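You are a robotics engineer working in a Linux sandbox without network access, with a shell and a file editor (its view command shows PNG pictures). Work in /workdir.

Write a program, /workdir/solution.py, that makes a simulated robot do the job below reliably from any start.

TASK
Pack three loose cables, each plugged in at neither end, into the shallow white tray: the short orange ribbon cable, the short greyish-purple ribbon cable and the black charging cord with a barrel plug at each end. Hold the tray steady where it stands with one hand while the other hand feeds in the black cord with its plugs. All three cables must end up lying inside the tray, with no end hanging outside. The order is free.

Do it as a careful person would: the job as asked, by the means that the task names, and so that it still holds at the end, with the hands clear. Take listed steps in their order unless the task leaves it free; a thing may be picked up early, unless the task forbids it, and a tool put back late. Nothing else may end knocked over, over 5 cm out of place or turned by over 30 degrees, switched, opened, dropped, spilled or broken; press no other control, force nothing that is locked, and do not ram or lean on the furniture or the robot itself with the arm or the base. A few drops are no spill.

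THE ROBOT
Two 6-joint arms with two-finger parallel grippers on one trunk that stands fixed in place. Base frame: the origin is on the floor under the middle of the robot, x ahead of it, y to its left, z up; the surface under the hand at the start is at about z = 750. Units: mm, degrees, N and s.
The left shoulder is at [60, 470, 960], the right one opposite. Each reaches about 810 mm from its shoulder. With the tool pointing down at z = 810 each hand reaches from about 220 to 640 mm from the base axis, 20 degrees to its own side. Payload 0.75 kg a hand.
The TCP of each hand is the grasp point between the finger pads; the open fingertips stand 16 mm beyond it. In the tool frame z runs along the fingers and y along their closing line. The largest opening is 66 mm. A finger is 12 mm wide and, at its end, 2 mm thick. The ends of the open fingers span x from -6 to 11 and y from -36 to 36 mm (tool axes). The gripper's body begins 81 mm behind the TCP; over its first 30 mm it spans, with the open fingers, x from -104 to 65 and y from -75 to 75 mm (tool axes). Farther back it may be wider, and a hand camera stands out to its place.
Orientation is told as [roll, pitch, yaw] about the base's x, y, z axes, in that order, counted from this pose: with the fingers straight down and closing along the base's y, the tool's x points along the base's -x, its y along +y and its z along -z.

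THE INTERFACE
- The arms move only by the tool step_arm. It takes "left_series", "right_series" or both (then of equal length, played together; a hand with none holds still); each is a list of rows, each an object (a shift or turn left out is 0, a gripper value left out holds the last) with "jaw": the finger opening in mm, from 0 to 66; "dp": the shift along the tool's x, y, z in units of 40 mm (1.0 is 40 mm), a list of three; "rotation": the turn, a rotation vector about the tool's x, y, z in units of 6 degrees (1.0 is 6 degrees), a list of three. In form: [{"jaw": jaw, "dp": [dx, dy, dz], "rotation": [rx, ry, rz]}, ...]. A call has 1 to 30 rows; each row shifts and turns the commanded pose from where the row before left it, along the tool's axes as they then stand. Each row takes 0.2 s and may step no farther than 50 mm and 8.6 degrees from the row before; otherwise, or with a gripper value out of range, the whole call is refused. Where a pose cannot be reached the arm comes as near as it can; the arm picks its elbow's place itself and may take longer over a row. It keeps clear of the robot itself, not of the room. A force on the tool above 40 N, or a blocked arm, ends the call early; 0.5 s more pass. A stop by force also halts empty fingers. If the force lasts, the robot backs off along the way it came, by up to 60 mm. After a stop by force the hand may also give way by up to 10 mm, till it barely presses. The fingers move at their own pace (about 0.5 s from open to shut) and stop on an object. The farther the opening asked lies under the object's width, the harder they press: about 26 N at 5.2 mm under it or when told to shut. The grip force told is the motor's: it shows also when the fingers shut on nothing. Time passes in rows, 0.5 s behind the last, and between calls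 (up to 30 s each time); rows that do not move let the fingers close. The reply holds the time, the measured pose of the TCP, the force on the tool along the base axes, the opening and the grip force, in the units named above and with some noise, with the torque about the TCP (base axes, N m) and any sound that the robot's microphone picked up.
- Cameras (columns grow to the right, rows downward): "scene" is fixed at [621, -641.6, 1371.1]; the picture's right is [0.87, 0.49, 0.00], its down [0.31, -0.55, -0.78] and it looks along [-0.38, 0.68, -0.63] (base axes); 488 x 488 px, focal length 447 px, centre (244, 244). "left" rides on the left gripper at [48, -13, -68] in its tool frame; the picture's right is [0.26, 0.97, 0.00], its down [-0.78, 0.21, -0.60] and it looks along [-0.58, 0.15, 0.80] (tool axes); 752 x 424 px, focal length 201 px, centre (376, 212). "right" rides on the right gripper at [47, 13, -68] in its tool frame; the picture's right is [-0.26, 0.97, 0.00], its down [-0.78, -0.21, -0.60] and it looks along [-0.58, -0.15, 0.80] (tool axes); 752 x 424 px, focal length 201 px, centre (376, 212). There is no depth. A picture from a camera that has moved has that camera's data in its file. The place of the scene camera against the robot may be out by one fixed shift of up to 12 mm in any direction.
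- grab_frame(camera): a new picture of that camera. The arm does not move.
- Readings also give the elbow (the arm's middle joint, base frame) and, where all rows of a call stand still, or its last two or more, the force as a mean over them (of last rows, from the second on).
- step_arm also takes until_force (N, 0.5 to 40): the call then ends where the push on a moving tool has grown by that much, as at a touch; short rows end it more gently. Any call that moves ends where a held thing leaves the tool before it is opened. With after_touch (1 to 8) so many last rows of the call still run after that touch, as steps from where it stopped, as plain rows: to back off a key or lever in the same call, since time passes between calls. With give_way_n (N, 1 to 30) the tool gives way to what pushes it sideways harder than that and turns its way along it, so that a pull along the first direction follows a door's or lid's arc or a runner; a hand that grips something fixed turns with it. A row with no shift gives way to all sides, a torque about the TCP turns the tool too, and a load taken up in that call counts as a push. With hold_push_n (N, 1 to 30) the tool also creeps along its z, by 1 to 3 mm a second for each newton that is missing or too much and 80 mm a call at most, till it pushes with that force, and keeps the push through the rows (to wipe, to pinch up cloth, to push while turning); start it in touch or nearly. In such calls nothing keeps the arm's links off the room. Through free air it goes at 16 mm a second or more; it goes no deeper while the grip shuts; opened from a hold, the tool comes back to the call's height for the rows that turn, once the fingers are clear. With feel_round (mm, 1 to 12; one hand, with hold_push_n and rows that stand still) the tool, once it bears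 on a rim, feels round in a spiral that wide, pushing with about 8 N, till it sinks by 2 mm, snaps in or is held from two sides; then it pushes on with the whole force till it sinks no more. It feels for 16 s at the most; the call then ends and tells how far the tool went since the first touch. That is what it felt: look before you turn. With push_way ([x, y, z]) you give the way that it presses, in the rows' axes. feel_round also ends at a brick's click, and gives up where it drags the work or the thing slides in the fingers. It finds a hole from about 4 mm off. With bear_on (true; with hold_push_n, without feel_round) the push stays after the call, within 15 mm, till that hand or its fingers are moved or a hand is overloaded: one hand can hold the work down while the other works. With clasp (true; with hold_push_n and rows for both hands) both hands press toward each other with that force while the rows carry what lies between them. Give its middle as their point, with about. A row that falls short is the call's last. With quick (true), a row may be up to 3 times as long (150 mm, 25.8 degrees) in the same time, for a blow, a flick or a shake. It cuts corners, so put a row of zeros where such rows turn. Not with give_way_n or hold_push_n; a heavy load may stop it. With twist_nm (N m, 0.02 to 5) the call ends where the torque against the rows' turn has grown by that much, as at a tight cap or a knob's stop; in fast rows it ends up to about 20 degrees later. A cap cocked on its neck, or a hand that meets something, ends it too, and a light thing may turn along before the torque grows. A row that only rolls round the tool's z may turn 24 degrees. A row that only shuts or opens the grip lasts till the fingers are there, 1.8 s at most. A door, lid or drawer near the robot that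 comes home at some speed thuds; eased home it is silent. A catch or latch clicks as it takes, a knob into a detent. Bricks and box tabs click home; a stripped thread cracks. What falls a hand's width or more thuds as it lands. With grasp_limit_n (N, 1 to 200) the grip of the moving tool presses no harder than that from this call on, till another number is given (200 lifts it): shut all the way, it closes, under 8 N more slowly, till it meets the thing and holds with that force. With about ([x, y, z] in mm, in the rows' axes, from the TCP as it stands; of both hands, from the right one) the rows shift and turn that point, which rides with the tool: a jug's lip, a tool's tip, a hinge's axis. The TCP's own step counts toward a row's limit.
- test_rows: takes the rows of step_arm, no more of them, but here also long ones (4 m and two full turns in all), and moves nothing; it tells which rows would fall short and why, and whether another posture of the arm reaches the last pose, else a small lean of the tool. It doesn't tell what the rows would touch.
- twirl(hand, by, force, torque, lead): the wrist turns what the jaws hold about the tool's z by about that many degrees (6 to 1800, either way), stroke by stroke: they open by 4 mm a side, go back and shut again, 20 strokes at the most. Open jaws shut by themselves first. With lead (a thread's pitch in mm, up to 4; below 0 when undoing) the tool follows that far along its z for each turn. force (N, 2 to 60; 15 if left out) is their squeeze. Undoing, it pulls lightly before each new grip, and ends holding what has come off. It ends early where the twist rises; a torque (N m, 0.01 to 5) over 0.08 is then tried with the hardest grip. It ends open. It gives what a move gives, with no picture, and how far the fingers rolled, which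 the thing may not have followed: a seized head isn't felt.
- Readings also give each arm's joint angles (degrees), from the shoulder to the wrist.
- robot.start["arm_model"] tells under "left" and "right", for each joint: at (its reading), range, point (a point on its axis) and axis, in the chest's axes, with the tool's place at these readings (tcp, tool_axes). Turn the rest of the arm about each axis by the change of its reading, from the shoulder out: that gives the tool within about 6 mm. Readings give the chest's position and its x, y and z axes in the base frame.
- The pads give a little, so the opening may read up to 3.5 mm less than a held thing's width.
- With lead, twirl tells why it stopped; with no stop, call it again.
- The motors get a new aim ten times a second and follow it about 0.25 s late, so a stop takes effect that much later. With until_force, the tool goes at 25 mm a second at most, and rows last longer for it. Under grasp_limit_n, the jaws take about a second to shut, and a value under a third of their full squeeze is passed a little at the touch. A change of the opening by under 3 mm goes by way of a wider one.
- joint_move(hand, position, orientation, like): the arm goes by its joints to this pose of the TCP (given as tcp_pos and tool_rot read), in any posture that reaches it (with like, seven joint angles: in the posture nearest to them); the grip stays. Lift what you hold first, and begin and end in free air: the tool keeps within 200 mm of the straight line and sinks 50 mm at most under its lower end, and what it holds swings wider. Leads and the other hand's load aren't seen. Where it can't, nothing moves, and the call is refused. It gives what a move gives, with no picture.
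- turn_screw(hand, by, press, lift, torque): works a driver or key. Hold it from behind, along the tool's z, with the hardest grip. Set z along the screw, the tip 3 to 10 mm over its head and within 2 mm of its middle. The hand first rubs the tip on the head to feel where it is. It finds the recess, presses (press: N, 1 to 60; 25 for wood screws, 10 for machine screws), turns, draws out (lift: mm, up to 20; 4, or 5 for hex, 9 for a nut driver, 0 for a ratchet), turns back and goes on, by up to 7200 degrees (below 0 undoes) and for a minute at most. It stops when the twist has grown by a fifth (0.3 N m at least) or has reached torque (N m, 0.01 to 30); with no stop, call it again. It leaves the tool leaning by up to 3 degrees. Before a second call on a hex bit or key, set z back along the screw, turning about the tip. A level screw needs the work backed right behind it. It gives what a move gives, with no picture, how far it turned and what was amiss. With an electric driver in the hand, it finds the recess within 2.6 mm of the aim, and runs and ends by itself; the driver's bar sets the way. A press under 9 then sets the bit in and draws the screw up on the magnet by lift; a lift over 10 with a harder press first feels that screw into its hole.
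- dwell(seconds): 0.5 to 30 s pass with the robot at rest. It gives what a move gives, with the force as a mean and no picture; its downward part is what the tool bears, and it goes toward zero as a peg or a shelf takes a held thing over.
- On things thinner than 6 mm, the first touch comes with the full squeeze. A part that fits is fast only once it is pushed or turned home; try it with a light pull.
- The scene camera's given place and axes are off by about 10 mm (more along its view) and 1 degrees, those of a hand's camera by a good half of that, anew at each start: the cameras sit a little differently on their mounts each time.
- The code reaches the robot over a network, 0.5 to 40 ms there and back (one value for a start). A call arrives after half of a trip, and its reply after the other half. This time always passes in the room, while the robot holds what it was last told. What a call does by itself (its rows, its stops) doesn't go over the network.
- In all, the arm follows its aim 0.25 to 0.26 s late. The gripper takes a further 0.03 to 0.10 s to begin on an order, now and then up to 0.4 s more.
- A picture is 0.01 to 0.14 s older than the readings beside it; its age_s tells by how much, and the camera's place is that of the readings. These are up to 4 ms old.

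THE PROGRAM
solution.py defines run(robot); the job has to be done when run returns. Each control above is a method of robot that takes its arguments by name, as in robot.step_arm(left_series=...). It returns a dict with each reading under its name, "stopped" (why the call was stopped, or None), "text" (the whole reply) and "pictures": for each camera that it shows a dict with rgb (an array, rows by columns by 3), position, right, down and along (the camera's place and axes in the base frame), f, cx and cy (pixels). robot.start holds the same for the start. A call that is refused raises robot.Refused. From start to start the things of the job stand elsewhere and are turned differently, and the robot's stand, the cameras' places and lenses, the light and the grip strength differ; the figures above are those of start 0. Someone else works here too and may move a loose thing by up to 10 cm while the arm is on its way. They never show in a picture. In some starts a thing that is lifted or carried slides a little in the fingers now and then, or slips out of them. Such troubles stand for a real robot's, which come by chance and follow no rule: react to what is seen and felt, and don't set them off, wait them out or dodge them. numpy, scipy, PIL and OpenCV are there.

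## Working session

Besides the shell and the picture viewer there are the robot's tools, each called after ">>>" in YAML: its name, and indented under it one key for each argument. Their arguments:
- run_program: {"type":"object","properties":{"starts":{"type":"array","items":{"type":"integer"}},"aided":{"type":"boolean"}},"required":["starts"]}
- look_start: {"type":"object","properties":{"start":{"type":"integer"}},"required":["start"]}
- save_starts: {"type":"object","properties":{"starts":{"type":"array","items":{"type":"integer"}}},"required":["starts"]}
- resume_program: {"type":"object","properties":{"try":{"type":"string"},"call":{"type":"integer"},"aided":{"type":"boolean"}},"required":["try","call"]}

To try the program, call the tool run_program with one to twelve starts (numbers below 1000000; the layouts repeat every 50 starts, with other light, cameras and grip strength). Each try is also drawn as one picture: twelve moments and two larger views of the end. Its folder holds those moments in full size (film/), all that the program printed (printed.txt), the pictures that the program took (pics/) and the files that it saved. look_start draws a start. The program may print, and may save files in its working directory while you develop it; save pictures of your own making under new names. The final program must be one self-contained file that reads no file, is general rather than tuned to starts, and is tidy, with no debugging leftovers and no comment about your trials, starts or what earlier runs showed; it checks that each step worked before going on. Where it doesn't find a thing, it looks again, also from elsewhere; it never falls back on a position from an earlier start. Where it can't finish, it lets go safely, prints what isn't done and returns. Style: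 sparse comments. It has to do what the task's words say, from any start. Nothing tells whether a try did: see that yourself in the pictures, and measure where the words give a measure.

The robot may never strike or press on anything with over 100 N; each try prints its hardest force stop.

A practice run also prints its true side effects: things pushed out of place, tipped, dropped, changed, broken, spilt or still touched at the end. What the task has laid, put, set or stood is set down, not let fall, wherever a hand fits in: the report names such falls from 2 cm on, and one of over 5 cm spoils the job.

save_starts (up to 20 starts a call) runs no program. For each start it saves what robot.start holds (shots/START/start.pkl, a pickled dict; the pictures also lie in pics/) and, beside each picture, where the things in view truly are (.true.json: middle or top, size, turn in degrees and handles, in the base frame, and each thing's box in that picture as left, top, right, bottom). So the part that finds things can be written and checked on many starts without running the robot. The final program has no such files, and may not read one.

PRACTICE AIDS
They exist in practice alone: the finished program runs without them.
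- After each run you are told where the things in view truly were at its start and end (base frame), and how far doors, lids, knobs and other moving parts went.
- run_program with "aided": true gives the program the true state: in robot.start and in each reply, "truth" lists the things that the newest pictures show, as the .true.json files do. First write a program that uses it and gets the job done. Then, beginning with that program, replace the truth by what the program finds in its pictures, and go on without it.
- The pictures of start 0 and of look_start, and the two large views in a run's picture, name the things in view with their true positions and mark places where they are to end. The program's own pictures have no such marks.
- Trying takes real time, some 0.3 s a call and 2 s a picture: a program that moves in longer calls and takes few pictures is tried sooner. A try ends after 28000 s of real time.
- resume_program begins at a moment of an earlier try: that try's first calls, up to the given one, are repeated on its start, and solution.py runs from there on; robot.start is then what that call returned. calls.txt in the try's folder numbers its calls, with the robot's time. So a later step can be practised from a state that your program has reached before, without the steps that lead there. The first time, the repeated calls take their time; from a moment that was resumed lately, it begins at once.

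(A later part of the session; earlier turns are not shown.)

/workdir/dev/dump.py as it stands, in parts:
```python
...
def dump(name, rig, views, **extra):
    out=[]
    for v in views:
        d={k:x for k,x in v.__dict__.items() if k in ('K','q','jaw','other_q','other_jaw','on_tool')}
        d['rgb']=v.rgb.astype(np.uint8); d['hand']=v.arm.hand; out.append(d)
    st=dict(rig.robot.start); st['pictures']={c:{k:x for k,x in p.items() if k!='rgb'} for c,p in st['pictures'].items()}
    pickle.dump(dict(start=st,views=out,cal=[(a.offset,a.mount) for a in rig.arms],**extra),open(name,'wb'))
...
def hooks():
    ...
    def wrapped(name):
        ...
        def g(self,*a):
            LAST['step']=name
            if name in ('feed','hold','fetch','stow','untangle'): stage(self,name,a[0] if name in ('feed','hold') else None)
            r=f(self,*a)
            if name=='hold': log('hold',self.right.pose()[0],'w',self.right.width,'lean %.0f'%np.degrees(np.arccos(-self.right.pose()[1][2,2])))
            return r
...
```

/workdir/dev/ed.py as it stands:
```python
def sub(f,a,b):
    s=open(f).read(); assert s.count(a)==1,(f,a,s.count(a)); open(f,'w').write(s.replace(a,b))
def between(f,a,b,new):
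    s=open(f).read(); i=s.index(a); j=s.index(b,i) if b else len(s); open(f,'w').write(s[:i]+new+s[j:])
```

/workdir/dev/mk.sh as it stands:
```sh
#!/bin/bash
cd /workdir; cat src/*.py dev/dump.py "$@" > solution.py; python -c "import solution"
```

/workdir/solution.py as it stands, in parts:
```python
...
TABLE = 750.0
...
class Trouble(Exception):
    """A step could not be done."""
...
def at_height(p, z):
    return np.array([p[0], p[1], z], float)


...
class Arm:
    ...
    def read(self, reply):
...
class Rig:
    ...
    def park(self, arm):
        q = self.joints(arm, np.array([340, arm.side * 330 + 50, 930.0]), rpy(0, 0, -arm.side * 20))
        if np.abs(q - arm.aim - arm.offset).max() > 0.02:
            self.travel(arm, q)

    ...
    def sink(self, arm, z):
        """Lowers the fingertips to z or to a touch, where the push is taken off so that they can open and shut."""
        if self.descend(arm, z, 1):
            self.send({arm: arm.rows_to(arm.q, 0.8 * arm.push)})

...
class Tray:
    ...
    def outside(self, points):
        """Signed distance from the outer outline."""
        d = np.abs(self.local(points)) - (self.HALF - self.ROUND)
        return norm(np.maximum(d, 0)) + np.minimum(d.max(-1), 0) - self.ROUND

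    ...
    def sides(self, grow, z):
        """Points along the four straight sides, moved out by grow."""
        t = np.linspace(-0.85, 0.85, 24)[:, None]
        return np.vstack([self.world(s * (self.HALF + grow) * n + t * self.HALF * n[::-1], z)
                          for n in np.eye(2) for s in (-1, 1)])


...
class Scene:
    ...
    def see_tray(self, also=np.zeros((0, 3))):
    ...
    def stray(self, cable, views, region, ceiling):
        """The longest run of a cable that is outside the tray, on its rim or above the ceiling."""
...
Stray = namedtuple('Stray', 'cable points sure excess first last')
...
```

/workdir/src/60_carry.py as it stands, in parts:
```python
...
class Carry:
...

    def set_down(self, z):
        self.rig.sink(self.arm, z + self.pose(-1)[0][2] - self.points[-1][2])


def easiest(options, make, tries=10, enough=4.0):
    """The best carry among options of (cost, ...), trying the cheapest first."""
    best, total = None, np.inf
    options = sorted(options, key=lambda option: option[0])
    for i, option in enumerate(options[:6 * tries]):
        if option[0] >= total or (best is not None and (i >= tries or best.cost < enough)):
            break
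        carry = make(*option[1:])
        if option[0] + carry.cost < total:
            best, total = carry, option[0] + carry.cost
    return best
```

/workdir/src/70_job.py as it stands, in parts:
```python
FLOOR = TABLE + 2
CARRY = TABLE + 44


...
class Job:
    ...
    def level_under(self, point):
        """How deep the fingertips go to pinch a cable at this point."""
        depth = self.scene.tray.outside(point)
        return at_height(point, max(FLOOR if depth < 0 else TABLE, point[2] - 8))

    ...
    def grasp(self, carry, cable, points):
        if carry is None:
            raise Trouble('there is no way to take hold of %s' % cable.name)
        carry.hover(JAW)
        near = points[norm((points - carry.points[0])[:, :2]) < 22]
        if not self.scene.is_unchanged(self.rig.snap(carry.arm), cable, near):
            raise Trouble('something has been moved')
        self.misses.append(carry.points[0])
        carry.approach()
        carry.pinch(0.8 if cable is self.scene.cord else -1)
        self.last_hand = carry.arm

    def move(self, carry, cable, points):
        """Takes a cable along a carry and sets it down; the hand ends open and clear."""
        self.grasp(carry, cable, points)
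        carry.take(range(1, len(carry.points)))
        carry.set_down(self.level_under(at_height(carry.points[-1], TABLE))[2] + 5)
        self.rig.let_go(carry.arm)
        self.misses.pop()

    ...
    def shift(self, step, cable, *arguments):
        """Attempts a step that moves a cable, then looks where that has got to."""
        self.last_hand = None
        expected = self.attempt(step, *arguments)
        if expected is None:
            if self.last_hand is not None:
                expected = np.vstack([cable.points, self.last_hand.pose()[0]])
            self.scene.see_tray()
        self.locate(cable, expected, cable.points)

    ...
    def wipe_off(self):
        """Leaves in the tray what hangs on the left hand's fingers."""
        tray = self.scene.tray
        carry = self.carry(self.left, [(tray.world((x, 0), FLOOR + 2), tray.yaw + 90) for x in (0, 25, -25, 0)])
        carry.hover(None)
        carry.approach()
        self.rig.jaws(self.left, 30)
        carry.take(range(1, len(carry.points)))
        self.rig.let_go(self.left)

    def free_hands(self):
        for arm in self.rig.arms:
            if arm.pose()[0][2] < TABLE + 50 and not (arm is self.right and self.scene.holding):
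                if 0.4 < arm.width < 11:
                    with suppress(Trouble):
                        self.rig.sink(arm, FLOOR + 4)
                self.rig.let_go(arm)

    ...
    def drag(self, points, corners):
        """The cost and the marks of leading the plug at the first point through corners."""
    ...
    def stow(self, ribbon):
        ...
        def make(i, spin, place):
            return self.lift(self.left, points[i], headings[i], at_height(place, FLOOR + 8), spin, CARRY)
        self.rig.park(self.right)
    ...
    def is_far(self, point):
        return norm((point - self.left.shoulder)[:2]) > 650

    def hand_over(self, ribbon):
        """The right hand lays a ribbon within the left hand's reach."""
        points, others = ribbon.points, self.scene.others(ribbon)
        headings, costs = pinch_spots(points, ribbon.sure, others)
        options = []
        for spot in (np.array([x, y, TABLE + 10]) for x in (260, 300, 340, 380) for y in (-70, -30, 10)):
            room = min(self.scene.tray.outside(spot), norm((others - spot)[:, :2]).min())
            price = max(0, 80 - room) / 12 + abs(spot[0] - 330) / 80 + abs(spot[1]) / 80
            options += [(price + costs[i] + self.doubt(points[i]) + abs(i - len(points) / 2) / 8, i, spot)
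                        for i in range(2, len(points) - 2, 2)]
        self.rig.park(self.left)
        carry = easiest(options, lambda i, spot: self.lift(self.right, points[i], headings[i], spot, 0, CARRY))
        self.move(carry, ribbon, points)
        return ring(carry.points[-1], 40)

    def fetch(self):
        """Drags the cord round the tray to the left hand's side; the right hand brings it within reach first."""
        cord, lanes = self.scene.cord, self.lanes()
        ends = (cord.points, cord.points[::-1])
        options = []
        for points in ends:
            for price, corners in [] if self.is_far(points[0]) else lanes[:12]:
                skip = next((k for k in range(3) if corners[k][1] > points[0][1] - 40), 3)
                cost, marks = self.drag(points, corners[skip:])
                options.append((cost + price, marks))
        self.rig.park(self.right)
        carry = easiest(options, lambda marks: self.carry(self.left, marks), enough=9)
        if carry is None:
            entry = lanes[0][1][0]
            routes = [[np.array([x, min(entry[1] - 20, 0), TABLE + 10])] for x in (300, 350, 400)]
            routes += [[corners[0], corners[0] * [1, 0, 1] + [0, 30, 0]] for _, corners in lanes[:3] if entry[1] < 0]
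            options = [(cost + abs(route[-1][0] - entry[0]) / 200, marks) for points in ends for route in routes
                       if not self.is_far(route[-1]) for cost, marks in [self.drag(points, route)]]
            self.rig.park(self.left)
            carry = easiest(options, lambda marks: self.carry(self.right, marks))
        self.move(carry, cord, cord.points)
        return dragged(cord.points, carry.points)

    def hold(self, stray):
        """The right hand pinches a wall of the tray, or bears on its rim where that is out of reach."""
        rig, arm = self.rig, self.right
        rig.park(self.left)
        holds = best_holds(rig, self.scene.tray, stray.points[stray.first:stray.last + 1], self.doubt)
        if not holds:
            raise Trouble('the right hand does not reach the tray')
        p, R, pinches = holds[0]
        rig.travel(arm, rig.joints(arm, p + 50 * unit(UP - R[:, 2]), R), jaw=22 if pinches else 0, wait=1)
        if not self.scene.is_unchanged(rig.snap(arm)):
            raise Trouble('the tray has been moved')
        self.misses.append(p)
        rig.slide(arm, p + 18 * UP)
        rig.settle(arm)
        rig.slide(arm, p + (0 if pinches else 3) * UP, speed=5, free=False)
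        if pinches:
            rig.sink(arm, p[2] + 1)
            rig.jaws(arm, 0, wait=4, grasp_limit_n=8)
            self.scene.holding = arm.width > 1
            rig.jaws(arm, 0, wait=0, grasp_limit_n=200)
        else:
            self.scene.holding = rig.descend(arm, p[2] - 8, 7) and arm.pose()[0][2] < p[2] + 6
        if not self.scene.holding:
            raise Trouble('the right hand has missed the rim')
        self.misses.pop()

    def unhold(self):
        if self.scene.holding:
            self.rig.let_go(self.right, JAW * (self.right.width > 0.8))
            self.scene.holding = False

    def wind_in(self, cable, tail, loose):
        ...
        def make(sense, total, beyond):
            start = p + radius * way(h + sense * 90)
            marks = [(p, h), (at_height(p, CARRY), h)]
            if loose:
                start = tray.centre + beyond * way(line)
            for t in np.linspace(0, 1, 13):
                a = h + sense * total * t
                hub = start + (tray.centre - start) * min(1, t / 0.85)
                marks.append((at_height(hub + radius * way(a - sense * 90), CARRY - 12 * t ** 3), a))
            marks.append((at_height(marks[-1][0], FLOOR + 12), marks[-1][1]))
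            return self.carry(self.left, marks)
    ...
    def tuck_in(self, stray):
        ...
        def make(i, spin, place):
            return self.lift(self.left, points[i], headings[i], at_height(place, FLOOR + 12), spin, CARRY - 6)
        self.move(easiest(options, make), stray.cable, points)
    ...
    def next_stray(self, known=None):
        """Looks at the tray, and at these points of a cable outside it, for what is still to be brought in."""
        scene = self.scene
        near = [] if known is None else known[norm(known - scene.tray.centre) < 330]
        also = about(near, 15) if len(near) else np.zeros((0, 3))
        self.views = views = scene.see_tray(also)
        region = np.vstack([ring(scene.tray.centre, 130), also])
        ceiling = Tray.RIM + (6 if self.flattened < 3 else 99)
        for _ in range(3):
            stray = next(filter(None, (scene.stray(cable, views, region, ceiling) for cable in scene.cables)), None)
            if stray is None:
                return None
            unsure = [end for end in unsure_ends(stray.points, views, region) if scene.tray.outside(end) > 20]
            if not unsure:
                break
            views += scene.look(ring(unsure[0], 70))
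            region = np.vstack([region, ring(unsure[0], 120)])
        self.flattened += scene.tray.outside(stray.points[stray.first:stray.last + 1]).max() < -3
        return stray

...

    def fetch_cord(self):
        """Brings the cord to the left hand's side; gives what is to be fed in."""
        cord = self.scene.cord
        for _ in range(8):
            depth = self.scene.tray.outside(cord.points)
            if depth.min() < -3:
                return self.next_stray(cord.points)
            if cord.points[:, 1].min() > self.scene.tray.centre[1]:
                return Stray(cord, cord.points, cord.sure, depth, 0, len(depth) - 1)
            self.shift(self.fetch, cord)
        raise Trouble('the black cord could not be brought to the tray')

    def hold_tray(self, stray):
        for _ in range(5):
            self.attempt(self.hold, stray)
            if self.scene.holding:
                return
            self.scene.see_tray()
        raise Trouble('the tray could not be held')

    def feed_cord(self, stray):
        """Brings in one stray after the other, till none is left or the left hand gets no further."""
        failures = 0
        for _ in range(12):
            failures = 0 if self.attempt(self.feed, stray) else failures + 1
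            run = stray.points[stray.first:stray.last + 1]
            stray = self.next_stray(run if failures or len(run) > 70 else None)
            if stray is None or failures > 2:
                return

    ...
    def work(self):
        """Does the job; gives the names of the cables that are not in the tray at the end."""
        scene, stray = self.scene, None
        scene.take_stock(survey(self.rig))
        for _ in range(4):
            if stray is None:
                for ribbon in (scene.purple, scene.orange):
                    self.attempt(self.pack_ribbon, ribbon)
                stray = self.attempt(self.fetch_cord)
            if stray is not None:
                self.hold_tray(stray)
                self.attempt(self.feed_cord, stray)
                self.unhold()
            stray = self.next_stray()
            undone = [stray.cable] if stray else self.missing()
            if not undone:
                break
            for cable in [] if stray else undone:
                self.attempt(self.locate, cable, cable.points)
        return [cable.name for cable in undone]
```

View /workdir/v/s.png

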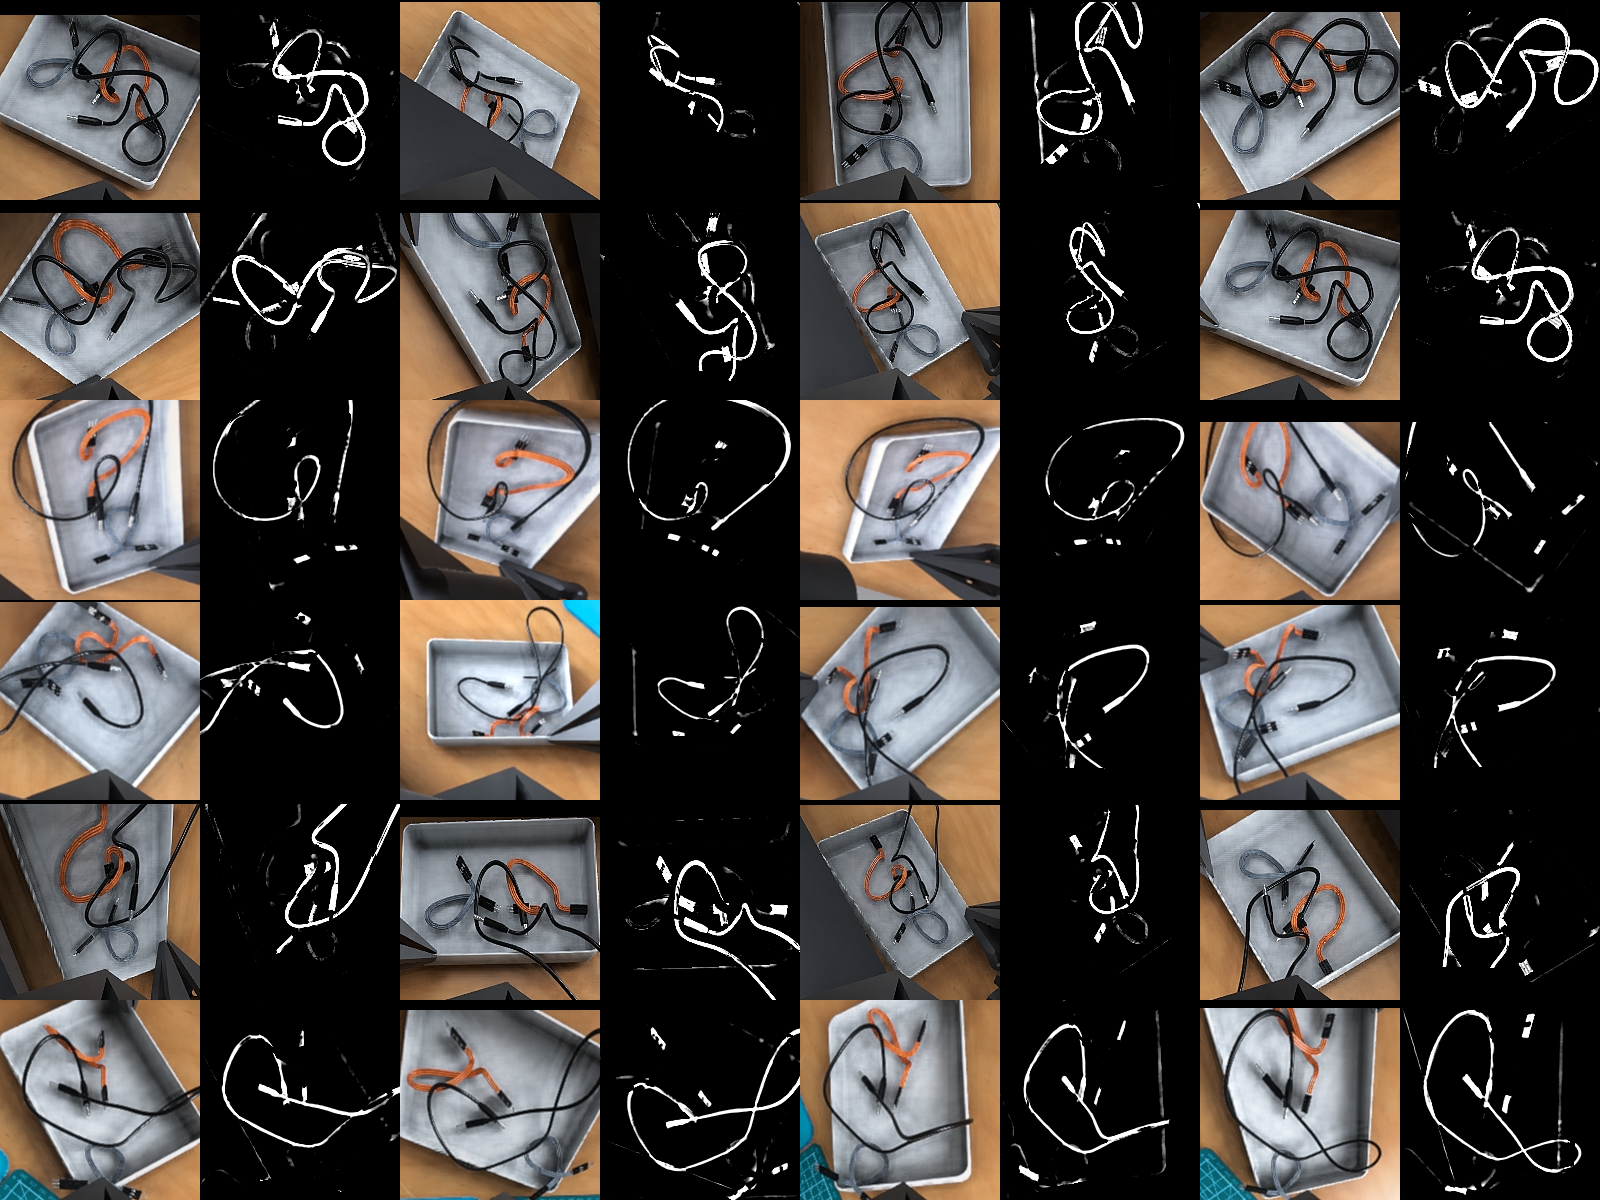

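```bash
cd /workdir; cat > /tmp/e.py <<'E'
exec(open('dev/ed.py').read())
J='src/70_job.py'
between('src/60_carry.py','\n    def set_down(self, z):','\n\ndef easiest','')
sub(J,'''        carry.set_down(self.level_under(at_height(carry.points[-1], TABLE))[2] + 5)
''','')
sub(J,'''CARRY = TABLE + 44
''','''RELEASE = FLOOR + 12
CARRY = TABLE + 44
''')
sub(J,"at_height(place, FLOOR + 8), spin, CARRY)","at_height(place, RELEASE), spin, CARRY + 28)")
sub(J,"at_height(marks[-1][0], FLOOR + 12)","at_height(marks[-1][0], RELEASE)")
sub(J,"at_height(place, FLOOR + 12), spin, CARRY - 6)","at_height(place, RELEASE), spin, CARRY - 6)")
sub(J,"np.array([x, y, TABLE + 10]) for x in (260","np.array([x, y, RELEASE]) for x in (260")
sub(J,"FLOOR + 2), tray.yaw + 90)","FLOOR + 3), tray.yaw + 90)")
sub(J,"self.rig.sink(arm, FLOOR + 4)","self.rig.sink(arm, RELEASE)")
sub(J,'''        if expected is None:
            if self.last_hand''','''        if expected is None:
            self.unhold()
            if self.last_hand''')
between(J,'    def fetch(self):','        if carry is None:\n            entry','''    def fetch(self):
        """Drags the cord round the tray to the left hand's side; the right hand brings it within reach first.

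        The cord would take the tray along at the corner, so it goes on from there only while the tray is held.
        """
        cord, lanes = self.scene.cord, self.lanes()
        ends = (cord.points, cord.points[::-1])
        options = []
        for points in ends:
            for price, corners in [] if self.is_far(points[0]) else lanes[:12]:
                ahead = corners[:, 1] - points[0][1] > [-40, 40, 40, 40]
                route = corners[ahead & [True, True, self.scene.holding, self.scene.holding]]
                if len(route):
                    cost, marks = self.drag(points, route)
                    options.append((cost + price, marks))
        if not self.scene.holding:
            self.rig.park(self.right)
        carry = easiest(options, lambda marks: self.carry(self.left, marks), enough=9)
''')
sub(J,'''        if carry is None:
            entry''','''        if carry is None:
            self.unhold()
            entry''')
sub(J,"def hold(self, stray):","def hold(self, cable):")
sub(J,"stray.points[stray.first:stray.last + 1], self.doubt)","cable, self.doubt)")
between(J,'    def fetch_cord(self):','    def feed_cord(self','''    def fetch_cord(self):
        """Brings the cord to the left hand's side; gives what is to be fed in."""
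        scene, cord = self.scene, self.scene.cord
        for _ in range(9):
            depth = scene.tray.outside(cord.points)
            if depth.min() < -3:
                return self.next_stray(cord.points)
            if cord.points[:, 1].min() > scene.tray.centre[1]:
                return Stray(cord, cord.points, cord.sure, depth, 0, len(depth) - 1)
            if cord.points[[0, -1], 1].max() > scene.tray.sides(-20, TABLE)[:, 1].max():
                self.hold_tray(cord.points)
            self.shift(self.fetch, cord)
        raise Trouble('the black cord could not be brought to the tray')

    def hold_tray(self, cable):
        """Holds the tray at a place clear of these points of a cable."""
        for attempt in range(6):
            if self.scene.holding:
                return
            if attempt:
                self.scene.see_tray()
            self.attempt(self.hold, cable)
        if not self.scene.holding:
            raise Trouble('the tray could not be held')

''')
sub(J,'''                self.hold_tray(stray)
                self.attempt(self.feed_cord, stray)
                self.unhold()
''','''                self.hold_tray(stray.points[stray.first:stray.last + 1])
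                self.attempt(self.feed_cord, stray)
            self.unhold()
''')
sub(J,"(6 if self.flattened","(8 if self.flattened")
sub('dev/dump.py',"a[0] if name in ('feed','hold') else None","a[0] if name=='feed' else None")
E
python3 /tmp/e.py; cat dev/mk.sh; sh dev/mk.sh; python3 -m pyflakes solution.py 2>/dev/null | head; grep -n "def fetch(self" -A32 src/70_job.py
```

```text
#!/bin/bash
cd /workdir; cat src/*.py dev/dump.py "$@" > solution.py; python -c "import solution"
229:    def fetch(self):
230-        """Drags the cord round the tray to the left hand's side; the right hand brings it within reach first.
231-
232-        The cord would take the tray along at the corner, so it goes on from there only while the tray is held.
233-        """
234-        cord, lanes = self.scene.cord, self.lanes()
235-        ends = (cord.points, cord.points[::-1])
236-        options = []
237-        for points in ends:
238-            for price, corners in [] if self.is_far(points[0]) else lanes[:12]:
239-                ahead = corners[:, 1] - points[0][1] > [-40, 40, 40, 40]
240-                route = corners[ahead & [True, True, self.scene.holding, self.scene.holding]]
241-                if len(route):
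242-                    cost, marks = self.drag(points, route)
243-                    options.append((cost + price, marks))
244-        if not self.scene.holding:
245-            self.rig.park(self.right)
246-        carry = easiest(options, lambda marks: self.carry(self.left, marks), enough=9)
247-        if carry is None:
248-            self.unhold()
249-            entry = lanes[0][1][0]
250-            routes = [[np.array([x, min(entry[1] - 20, 0), TABLE + 10])] for x in (300, 350, 400)]
251-            routes += [[corners[0], corners[0] * [1, 0, 1] + [0, 30, 0]] for _, corners in lanes[:3] if entry[1] < 0]
252-            options = [(cost + abs(route[-1][0] - entry[0]) / 200, marks) for points in ends for route in routes
253-                       if not self.is_far(route[-1]) for cost, marks in [self.drag(points, route)]]
254-            self.rig.park(self.left)
255-            carry = easiest(options, lambda marks: self.carry(self.right, marks))
256-        self.move(carry, cord, cord.points)
257-        return dragged(cord.points, carry.points)
258-
259-    def hold(self, cable):
260-        """The right hand pinches a wall of the tray, or bears on its rim where that is out of reach."""
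261-        rig, arm = self.rig, self.right
```

>>> run_program:
  starts: [11,12,13,14,17,18]
  aided: true

```text
start 11: the program ran to its end; ended at 1238 s after 504 calls; force stops 0; side effects: none; picture: runs/018_start11/film.png
truly, at the start (base frame, mm): rainbow jumper ribbon middle [399.0, -68.0, 755.0]; cube tray middle [391.0, 70.0, 760.0], turned 177.0 degrees; purple jumper ribbon middle [419.0, 337.0, 754.0]; barrel plug middle [513.0, -216.0, 753.0], turned 173.0 degrees; barrel plug middle [327.0, -251.0, 753.0], turned 162.0 degrees; rainbow ribbon plug middle [409.0, -26.0, 751.0], turned -179.0 degrees; purple ribbon connector middle [403.0, 307.0, 754.0], turned -90.0 degrees; rainbow ribbon connector middle [411.0, -79.0, 751.0], turned -90.0 degrees; white ribbon connector middle [546.0, 183.0, 753.0], turned -85.0 degrees; white jumper ribbon middle [548.0, 258.0, 771.0]; spare power lead middle [482.0, -290.0, 753.0]; short capacitor middle [592.0, 302.0, 768.0], turned -89.0 degrees; wired breadboard middle [591.0, 288.0, 756.0], turned -89.0 degrees; medium capacitor middle [602.0, 310.0, 769.0], turned -89.0 degrees; grey jumper wire middle [614.0, 328.0, 792.0]; navy jumper ribbon middle [630.0, 309.0, 792.0]
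truly, at the end (base frame, mm): rainbow jumper ribbon middle [381.0, 81.0, 758.0]; cube tray middle [378.0, 72.0, 760.0], turned 176.0 degrees; purple jumper ribbon middle [361.0, 52.0, 759.0]; barrel plug middle [393.0, 61.0, 761.0], turned -138.0 degrees; barrel plug middle [385.0, 48.0, 763.0], turned -62.0 degrees; navy ribbon plug middle [553.0, 311.0, 768.0], turned -89.0 degrees; white jumper ribbon middle [548.0, 258.0, 771.0]; white ribbon plug middle [571.0, 309.0, 768.0], turned -89.0 degrees; short capacitor middle [592.0, 302.0, 768.0], turned -89.0 degrees; grey jumper wire middle [614.0, 328.0, 792.0]; controller board middle [596.0, 342.0, 760.0], turned 91.0 degrees; medium capacitor middle [602.0, 310.0, 769.0], turned -89.0 degrees; laptop right key middle [590.0, 484.0, 768.0], slid to -0.0 (shut 0.0, open 1.0); wired breadboard middle [591.0, 288.0, 756.0], turned -89.0 degrees; number pad zero key middle [601.0, 463.0, 768.0], slid to -0.0 (shut 0.0, open 1.0); number pad delete key middle [609.0, 446.0, 768.0], slid to -0.0 (shut 0.0, open 1.0)
truly, parts that move: laptop down key slides from 0 (shut) to 1 (open) mm: -0 at the start, -0 to -0 on the way, -0 at the end; laptop right key slides from 0 (shut) to 1 (open) mm: -0 at the start, -0 to -0 on the way, -0 at the end; laptop left key slides from 0 (shut) to 1 (open) mm: -0 at the start, -0 to -0 on the way, -0 at the end; number pad zero key slides from 0 (shut) to 1 (open) mm: -0 at the start, -0 to -0 on the way, -0 at the end; number pad delete key slides from 0 (shut) to 1 (open) mm: -0 at the start, -0 to -0 on the way, -0 at the end
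Setback: there is no way to take hold of the purple ribbon
Setback: something has been moved
All three cables lie in the tray.

start 12: the program ran to its end; ended at 857 s after 367 calls; force stops 0; side effects: none; picture: runs/018_start12/film.png
truly, at the start (base frame, mm): rainbow jumper ribbon middle [359.0, -9.0, 767.0]; cube tray middle [351.0, 129.0, 760.0], turned 139.0 degrees; purple jumper ribbon middle [369.0, 387.0, 754.0]; barrel plug middle [415.0, -216.0, 753.0], turned 137.0 degrees; barrel plug middle [351.0, -359.0, 753.0], turned 130.0 degrees; rainbow ribbon connector middle [360.0, -29.0, 751.0], turned -89.0 degrees; rainbow ribbon plug middle [360.0, 23.0, 752.0], turned -1.0 degrees; spare power lead middle [464.0, -345.0, 753.0]; white ribbon connector middle [496.0, 233.0, 753.0], turned -85.0 degrees; purple ribbon connector middle [353.0, 357.0, 754.0], turned -90.0 degrees; white jumper ribbon middle [498.0, 308.0, 771.0]; mini screwdriver middle [560.0, 31.0, 756.0], turned -106.0 degrees; near silicone mat middle [568.0, 13.0, 752.0], turned -88.0 degrees; small blue cube middle [600.0, 11.0, 772.0], turned -113.0 degrees; purple ribbon plug middle [353.0, 413.0, 754.0], turned 180.0 degrees; four-way jumper plug middle [664.0, -239.0, 751.0], turned -90.0 degrees
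truly, at the end (base frame, mm): rainbow jumper ribbon middle [358.0, 94.0, 761.0]; cube tray middle [355.0, 131.0, 760.0], turned 139.0 degrees; purple jumper ribbon middle [336.0, 165.0, 758.0]; barrel plug middle [338.0, 96.0, 760.0], turned -161.0 degrees; barrel plug middle [349.0, 134.0, 757.0], turned 7.0 degrees; navy ribbon plug middle [503.0, 361.0, 768.0], turned -89.0 degrees; white jumper ribbon middle [498.0, 308.0, 771.0]; white ribbon plug middle [521.0, 359.0, 768.0], turned -89.0 degrees; purple ribbon plug middle [324.0, 193.0, 758.0], turned 170.0 degrees; short capacitor middle [542.0, 353.0, 768.0], turned -89.0 degrees; grey jumper wire middle [564.0, 378.0, 792.0]; medium capacitor middle [552.0, 360.0, 769.0], turned -89.0 degrees; wired breadboard middle [541.0, 338.0, 756.0], turned -89.0 degrees; controller board middle [546.0, 392.0, 760.0], turned 91.0 degrees; white ribbon connector middle [496.0, 233.0, 753.0], turned -85.0 degrees; navy jumper ribbon middle [580.0, 359.0, 792.0]
truly, parts that move: laptop space key slides from 0 (shut) to 1 (open) mm: -0 at the start, -0 to -0 on the way, -0 at the end; laptop alt key slides from 0 (shut) to 1 (open) mm: -0 at the start, -0 to -0 on the way, -0 at the end; laptop fn key slides from 0 (shut) to 1 (open) mm: -0 at the start, -0 to -0 on the way, -0 at the end; laptop b key slides from 0 (shut) to 1 (open) mm: -0 at the start, -0 to -0 on the way, -0 at the end; laptop v key slides from 0 (shut) to 1 (open) mm: -0 at the start, -0 to -0 on the way, -0 at the end; laptop n key slides from 0 (shut) to 1 (open) mm: -0 at the start, -0 to -0 on the way, -0 at the end; laptop c key slides from 0 (shut) to 1 (open) mm: -0 at the start, -0 to -0 on the way, -0 at the end
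Setback: stopped in row 4 (left hand): the held thing left the tool; the commanded pose is now the measured one
All three cables lie in the tray.

start 13: the program ran to its end; ended at 754 s after 330 calls; force stops 1, the hardest at 40 N; side effects: none; picture: runs/018_start13/film.png
truly, at the start (base frame, mm): rainbow jumper ribbon middle [396.0, -8.0, 757.0]; cube tray middle [358.0, 134.0, 760.0], turned 8.0 degrees; purple jumper ribbon middle [419.0, 387.0, 754.0]; barrel plug middle [479.0, -108.0, 753.0], turned -106.0 degrees; barrel plug middle [435.0, -293.0, 753.0], turned -46.0 degrees; purple ribbon connector middle [403.0, 357.0, 754.0], turned -90.0 degrees; white ribbon connector middle [546.0, 233.0, 753.0], turned -85.0 degrees; rainbow ribbon plug middle [410.0, 23.0, 751.0], turned 179.0 degrees; white jumper ribbon middle [548.0, 308.0, 771.0]; spare power lead middle [412.0, -132.0, 753.0]; purple ribbon plug middle [403.0, 413.0, 754.0], turned 180.0 degrees; navy ribbon plug middle [553.0, 361.0, 768.0], turned -89.0 degrees; rainbow ribbon connector middle [410.0, -29.0, 751.0], turned -90.0 degrees; violet ribbon plug middle [560.0, 356.0, 768.0], turned -89.0 degrees; short capacitor middle [592.0, 352.0, 768.0], turned -89.0 degrees; wired breadboard middle [591.0, 338.0, 756.0], turned -89.0 degrees
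truly, at the end (base frame, mm): rainbow jumper ribbon middle [308.0, 126.0, 760.0]; cube tray middle [357.0, 132.0, 760.0], turned 9.0 degrees; purple jumper ribbon middle [375.0, 128.0, 758.0]; barrel plug middle [331.0, 134.0, 760.0], turned 133.0 degrees; barrel plug middle [383.0, 153.0, 758.0], turned 14.0 degrees; navy ribbon plug middle [553.0, 361.0, 768.0], turned -89.0 degrees; white jumper ribbon middle [548.0, 308.0, 771.0]; white ribbon plug middle [571.0, 359.0, 768.0], turned -89.0 degrees; spare power lead middle [357.0, 144.0, 769.0]; rainbow ribbon plug middle [340.0, 148.0, 756.0], turned 106.0 degrees; purple ribbon plug middle [395.0, 148.0, 761.0], turned -12.0 degrees; short capacitor middle [592.0, 352.0, 768.0], turned -89.0 degrees; grey jumper wire middle [614.0, 378.0, 792.0]; white ribbon connector middle [546.0, 233.0, 753.0], turned -85.0 degrees; medium capacitor middle [602.0, 360.0, 769.0], turned -89.0 degrees; wired breadboard middle [591.0, 338.0, 756.0], turned -89.0 degrees
truly, parts that move: laptop space key slides from 0 (shut) to 1 (open) mm: -0 at the start, -0 to -0 on the way, -0 at the end; laptop alt key slides from 0 (shut) to 1 (open) mm: -0 at the start, -0 to -0 on the way, -0 at the end; laptop n key slides from 0 (shut) to 1 (open) mm: -0 at the start, -0 to -0 on the way, -0 at the end; laptop b key slides from 0 (shut) to 1 (open) mm: -0 at the start, -0 to -0 on the way, -0 at the end; laptop m key slides from 0 (shut) to 1 (open) mm: -0 at the start, -0 to -0 on the way, -0 at the end; laptop fn key slides from 0 (shut) to 1 (open) mm: -0 at the start, -0 to -0 on the way, -0 at the end; laptop ctrl key slides from 0 (shut) to 1 (open) mm: -0 at the start, -0 to -0 on the way, -0 at the end; laptop shift key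 slides from 0 (shut) to 1 (open) mm: -0 at the start, -0 to -0 on the way, -0 at the end
Setback: stopped in row 3 (left hand): the force on the tool passed its limit at 40 N (the readings are from after the stop); the commanded pose is now the measured one
Setback: the fingers have missed their grip
All three cables lie in the tray.

start 14: the program ran to its end; ended at 619 s after 239 calls; force stops 0; side effects: none; picture: runs/018_start14/film.png
truly, at the start (base frame, mm): rainbow jumper ribbon middle [396.0, -66.0, 756.0]; cube tray middle [300.0, 86.0, 760.0], turned 42.0 degrees; purple jumper ribbon middle [419.0, 337.0, 754.0]; barrel plug middle [493.0, -67.0, 753.0], turned 127.0 degrees; barrel plug middle [340.0, -183.0, 753.0], turned 34.0 degrees; rainbow ribbon connector middle [410.0, -79.0, 751.0], turned -90.0 degrees; spare power lead middle [418.0, -204.0, 753.0]; rainbow ribbon plug middle [410.0, -27.0, 751.0], turned 179.0 degrees; purple ribbon connector middle [403.0, 307.0, 754.0], turned -90.0 degrees; white ribbon connector middle [546.0, 183.0, 753.0], turned -85.0 degrees; white jumper ribbon middle [548.0, 258.0, 771.0]; purple ribbon plug middle [403.0, 363.0, 754.0], turned 180.0 degrees; navy ribbon plug middle [553.0, 311.0, 768.0], turned -89.0 degrees; violet ribbon plug middle [560.0, 306.0, 768.0], turned -89.0 degrees; mini screwdriver middle [610.0, -19.0, 756.0], turned -106.0 degrees; white ribbon plug middle [571.0, 309.0, 768.0], turned -89.0 degrees
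truly, at the end (base frame, mm): rainbow jumper ribbon middle [249.0, 84.0, 760.0]; cube tray middle [302.0, 90.0, 760.0], turned 44.0 degrees; purple jumper ribbon middle [324.0, 99.0, 757.0]; barrel plug middle [279.0, 61.0, 758.0], turned -164.0 degrees; barrel plug middle [296.0, 57.0, 757.0], turned -100.0 degrees; navy ribbon plug middle [553.0, 311.0, 768.0], turned -89.0 degrees; white jumper ribbon middle [548.0, 258.0, 771.0]; white ribbon plug middle [571.0, 309.0, 768.0], turned -89.0 degrees; purple ribbon plug middle [315.0, 127.0, 758.0], turned 164.0 degrees; short capacitor middle [592.0, 302.0, 768.0], turned -89.0 degrees; grey jumper wire middle [614.0, 328.0, 792.0]; controller board middle [596.0, 342.0, 760.0], turned 91.0 degrees; medium capacitor middle [602.0, 310.0, 769.0], turned -89.0 degrees; laptop down key middle [582.0, 501.0, 768.0], slid to -0.0 (shut 0.0, open 1.0); laptop right key middle [590.0, 484.0, 768.0], slid to -0.0 (shut 0.0, open 1.0); laptop left key middle [574.0, 518.0, 768.0], slid to -0.0 (shut 0.0, open 1.0)
truly, parts that move: laptop down key slides from 0 (shut) to 1 (open) mm: -0 at the start, -0 to -0 on the way, -0 at the end; laptop right key slides from 0 (shut) to 1 (open) mm: -0 at the start, -0 to -0 on the way, -0 at the end; laptop left key slides from 0 (shut) to 1 (open) mm: -0 at the start, -0 to -0 on the way, -0 at the end; laptop space key slides from 0 (shut) to 1 (open) mm: -0 at the start, -0 to -0 on the way, -0 at the end; laptop altgr key slides from 0 (shut) to 1 (open) mm: -0 at the start, -0 to -0 on the way, -0 at the end; laptop end key slides from 0 (shut) to 1 (open) mm: -0 at the start, -0 to -0 on the way, -0 at the end; laptop comma key slides from 0 (shut) to 1 (open) mm: -0 at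 the start, -0 to -0 on the way, -0 at the end; laptop alt key slides from 0 (shut) to 1 (open) mm: -0 at the start, -0 to -0 on the way, -0 at the end
All three cables lie in the tray.

start 17: the program ran to its end; ended at 777 s after 320 calls; force stops 0; side effects: none; picture: runs/018_start17/film.png
truly, at the start (base frame, mm): rainbow jumper ribbon middle [393.0, -10.0, 753.0]; cube tray middle [294.0, 141.0, 760.0], turned 104.0 degrees; purple jumper ribbon middle [419.0, 387.0, 754.0]; barrel plug middle [431.0, -38.0, 753.0], turned -67.0 degrees; barrel plug middle [294.0, -249.0, 753.0], turned 58.0 degrees; spare power lead middle [345.0, -147.0, 753.0]; rainbow ribbon connector middle [410.0, -29.0, 753.0], turned -91.0 degrees; rainbow ribbon plug middle [410.0, 23.0, 751.0], turned -166.0 degrees; purple ribbon connector middle [403.0, 357.0, 754.0], turned -90.0 degrees; purple ribbon plug middle [403.0, 413.0, 754.0], turned 180.0 degrees; white jumper ribbon middle [548.0, 308.0, 771.0]; white ribbon connector middle [546.0, 233.0, 753.0], turned -85.0 degrees; short capacitor middle [592.0, 352.0, 768.0], turned -89.0 degrees; grey jumper wire middle [614.0, 378.0, 792.0]; wired breadboard middle [591.0, 338.0, 756.0], turned -89.0 degrees; navy jumper ribbon middle [630.0, 359.0, 792.0]
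truly, at the end (base frame, mm): rainbow jumper ribbon middle [259.0, 151.0, 757.0]; cube tray middle [290.0, 140.0, 760.0], turned 104.0 degrees; purple jumper ribbon middle [305.0, 93.0, 759.0]; barrel plug middle [260.0, 144.0, 758.0], turned -146.0 degrees; barrel plug middle [283.0, 150.0, 758.0], turned 114.0 degrees; navy ribbon plug middle [553.0, 361.0, 768.0], turned -89.0 degrees; white jumper ribbon middle [548.0, 308.0, 771.0]; rainbow ribbon plug middle [294.0, 176.0, 755.0], turned 99.0 degrees; white ribbon plug middle [571.0, 359.0, 768.0], turned -89.0 degrees; spare power lead middle [283.0, 152.0, 764.0]; short capacitor middle [592.0, 352.0, 768.0], turned -89.0 degrees; grey jumper wire middle [614.0, 378.0, 792.0]; medium capacitor middle [602.0, 360.0, 769.0], turned -89.0 degrees; white ribbon connector middle [546.0, 233.0, 753.0], turned -85.0 degrees; wired breadboard middle [591.0, 338.0, 756.0], turned -89.0 degrees; controller board middle [596.0, 392.0, 760.0], turned 91.0 degrees
truly, parts that move: parts scale tare button slides from 0 (shut) to 2 (open) mm: -0 at the start, -0 to -0 on the way, -0 at the end; number pad send key slides from 0 (shut) to 1 (open) mm: -0 at the start, -0 to -0 on the way, -0 at the end; laptop space key slides from 0 (shut) to 1 (open) mm: -0 at the start, -0 to -0 on the way, -0 at the end; laptop v key slides from 0 (shut) to 1 (open) mm: -0 at the start, -0 to -0 on the way, -0 at the end; laptop b key slides from 0 (shut) to 1 (open) mm: -0 at the start, -0 to -0 on the way, -0 at the end; laptop ctrl key slides from 0 (shut) to 1 (open) mm: -0 at the start, -0 to -0 on the way, -0 at the end; laptop n key slides from 0 (shut) to 1 (open) mm: -0 at the start, -0 to -0 on the way, -0 at the end;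 laptop m key slides from 0 (shut) to 1 (open) mm: -0 at the start, -0 to -0 on the way, -0 at the end
All three cables lie in the tray.

start 18: the program ran to its end; ended at 632 s after 268 calls; force stops 0; side effects: none; picture: runs/018_start18/film.png
truly, at the start (base frame, mm): rainbow jumper ribbon middle [350.0, 31.0, 756.0]; cube tray middle [345.0, 168.0, 760.0], turned -76.0 degrees; purple jumper ribbon middle [369.0, 437.0, 754.0]; barrel plug middle [383.0, -14.0, 753.0], turned -123.0 degrees; barrel plug middle [278.0, -82.0, 753.0], turned 151.0 degrees; spare power lead middle [413.0, -52.0, 754.0]; rainbow ribbon connector middle [360.0, 21.0, 751.0], turned -91.0 degrees; white jumper ribbon middle [498.0, 358.0, 771.0]; rainbow ribbon plug middle [360.0, 73.0, 751.0], turned 179.0 degrees; navy ribbon plug middle [503.0, 411.0, 768.0], turned -89.0 degrees; violet ribbon plug middle [510.0, 406.0, 768.0], turned -89.0 degrees; grey jumper wire middle [564.0, 428.0, 792.0]; white ribbon plug middle [521.0, 409.0, 768.0], turned -89.0 degrees; navy jumper ribbon middle [580.0, 409.0, 792.0]; short capacitor middle [542.0, 403.0, 768.0], turned -89.0 degrees; medium capacitor middle [552.0, 410.0, 769.0], turned -89.0 degrees
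truly, at the end (base frame, mm): rainbow jumper ribbon middle [337.0, 213.0, 760.0]; cube tray middle [345.0, 170.0, 760.0], turned -75.0 degrees; purple jumper ribbon middle [348.0, 121.0, 758.0]; barrel plug middle [310.0, 155.0, 758.0], turned 172.0 degrees; barrel plug middle [332.0, 160.0, 759.0], turned -110.0 degrees; white jumper ribbon middle [498.0, 358.0, 771.0]; navy ribbon plug middle [503.0, 411.0, 768.0], turned -89.0 degrees; violet ribbon plug middle [510.0, 406.0, 768.0], turned -89.0 degrees; rainbow ribbon connector middle [324.0, 207.0, 755.0], turned 157.0 degrees; white ribbon plug middle [521.0, 409.0, 768.0], turned -89.0 degrees; spare power lead middle [334.0, 182.0, 769.0]; white ribbon connector middle [496.0, 283.0, 753.0], turned -85.0 degrees; rainbow ribbon plug middle [374.0, 189.0, 755.0], turned 69.0 degrees; short capacitor middle [542.0, 403.0, 768.0], turned -89.0 degrees; load resistor middle [542.0, 411.0, 768.0], turned -89.0 degrees; grey jumper wire middle [564.0, 428.0, 792.0]
truly, parts that move: laptop space key slides from 0 (shut) to 1 (open) mm: -0 at the start, -0 to -0 on the way, -0 at the end; laptop left key slides from 0 (shut) to 1 (open) mm: -0 at the start, -0 to -0 on the way, -0 at the end; laptop down key slides from 0 (shut) to 1 (open) mm: -0 at the start, -0 to -0 on the way, -0 at the end; laptop right key slides from 0 (shut) to 1 (open) mm: -0 at the start, -0 to -0 on the way, -0 at the end; laptop ctrl key slides from 0 (shut) to 1 (open) mm: -0 at the start, -0 to -0 on the way, -0 at the end; laptop shift key slides from 0 (shut) to 1 (open) mm: -0 at the start, -0 to -0 on the way, -0 at the end; laptop caps key slides from 0 (shut) to 1 (open) mm: -0 at the start, -0 to -0 on the way, -0 at the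 end; laptop altgr key slides from 0 (shut) to 1 (open) mm: -0 at the start, -0 to -0 on the way, -0 at the end
Setback: the fingers have missed their grip
All three cables lie in the tray.
```

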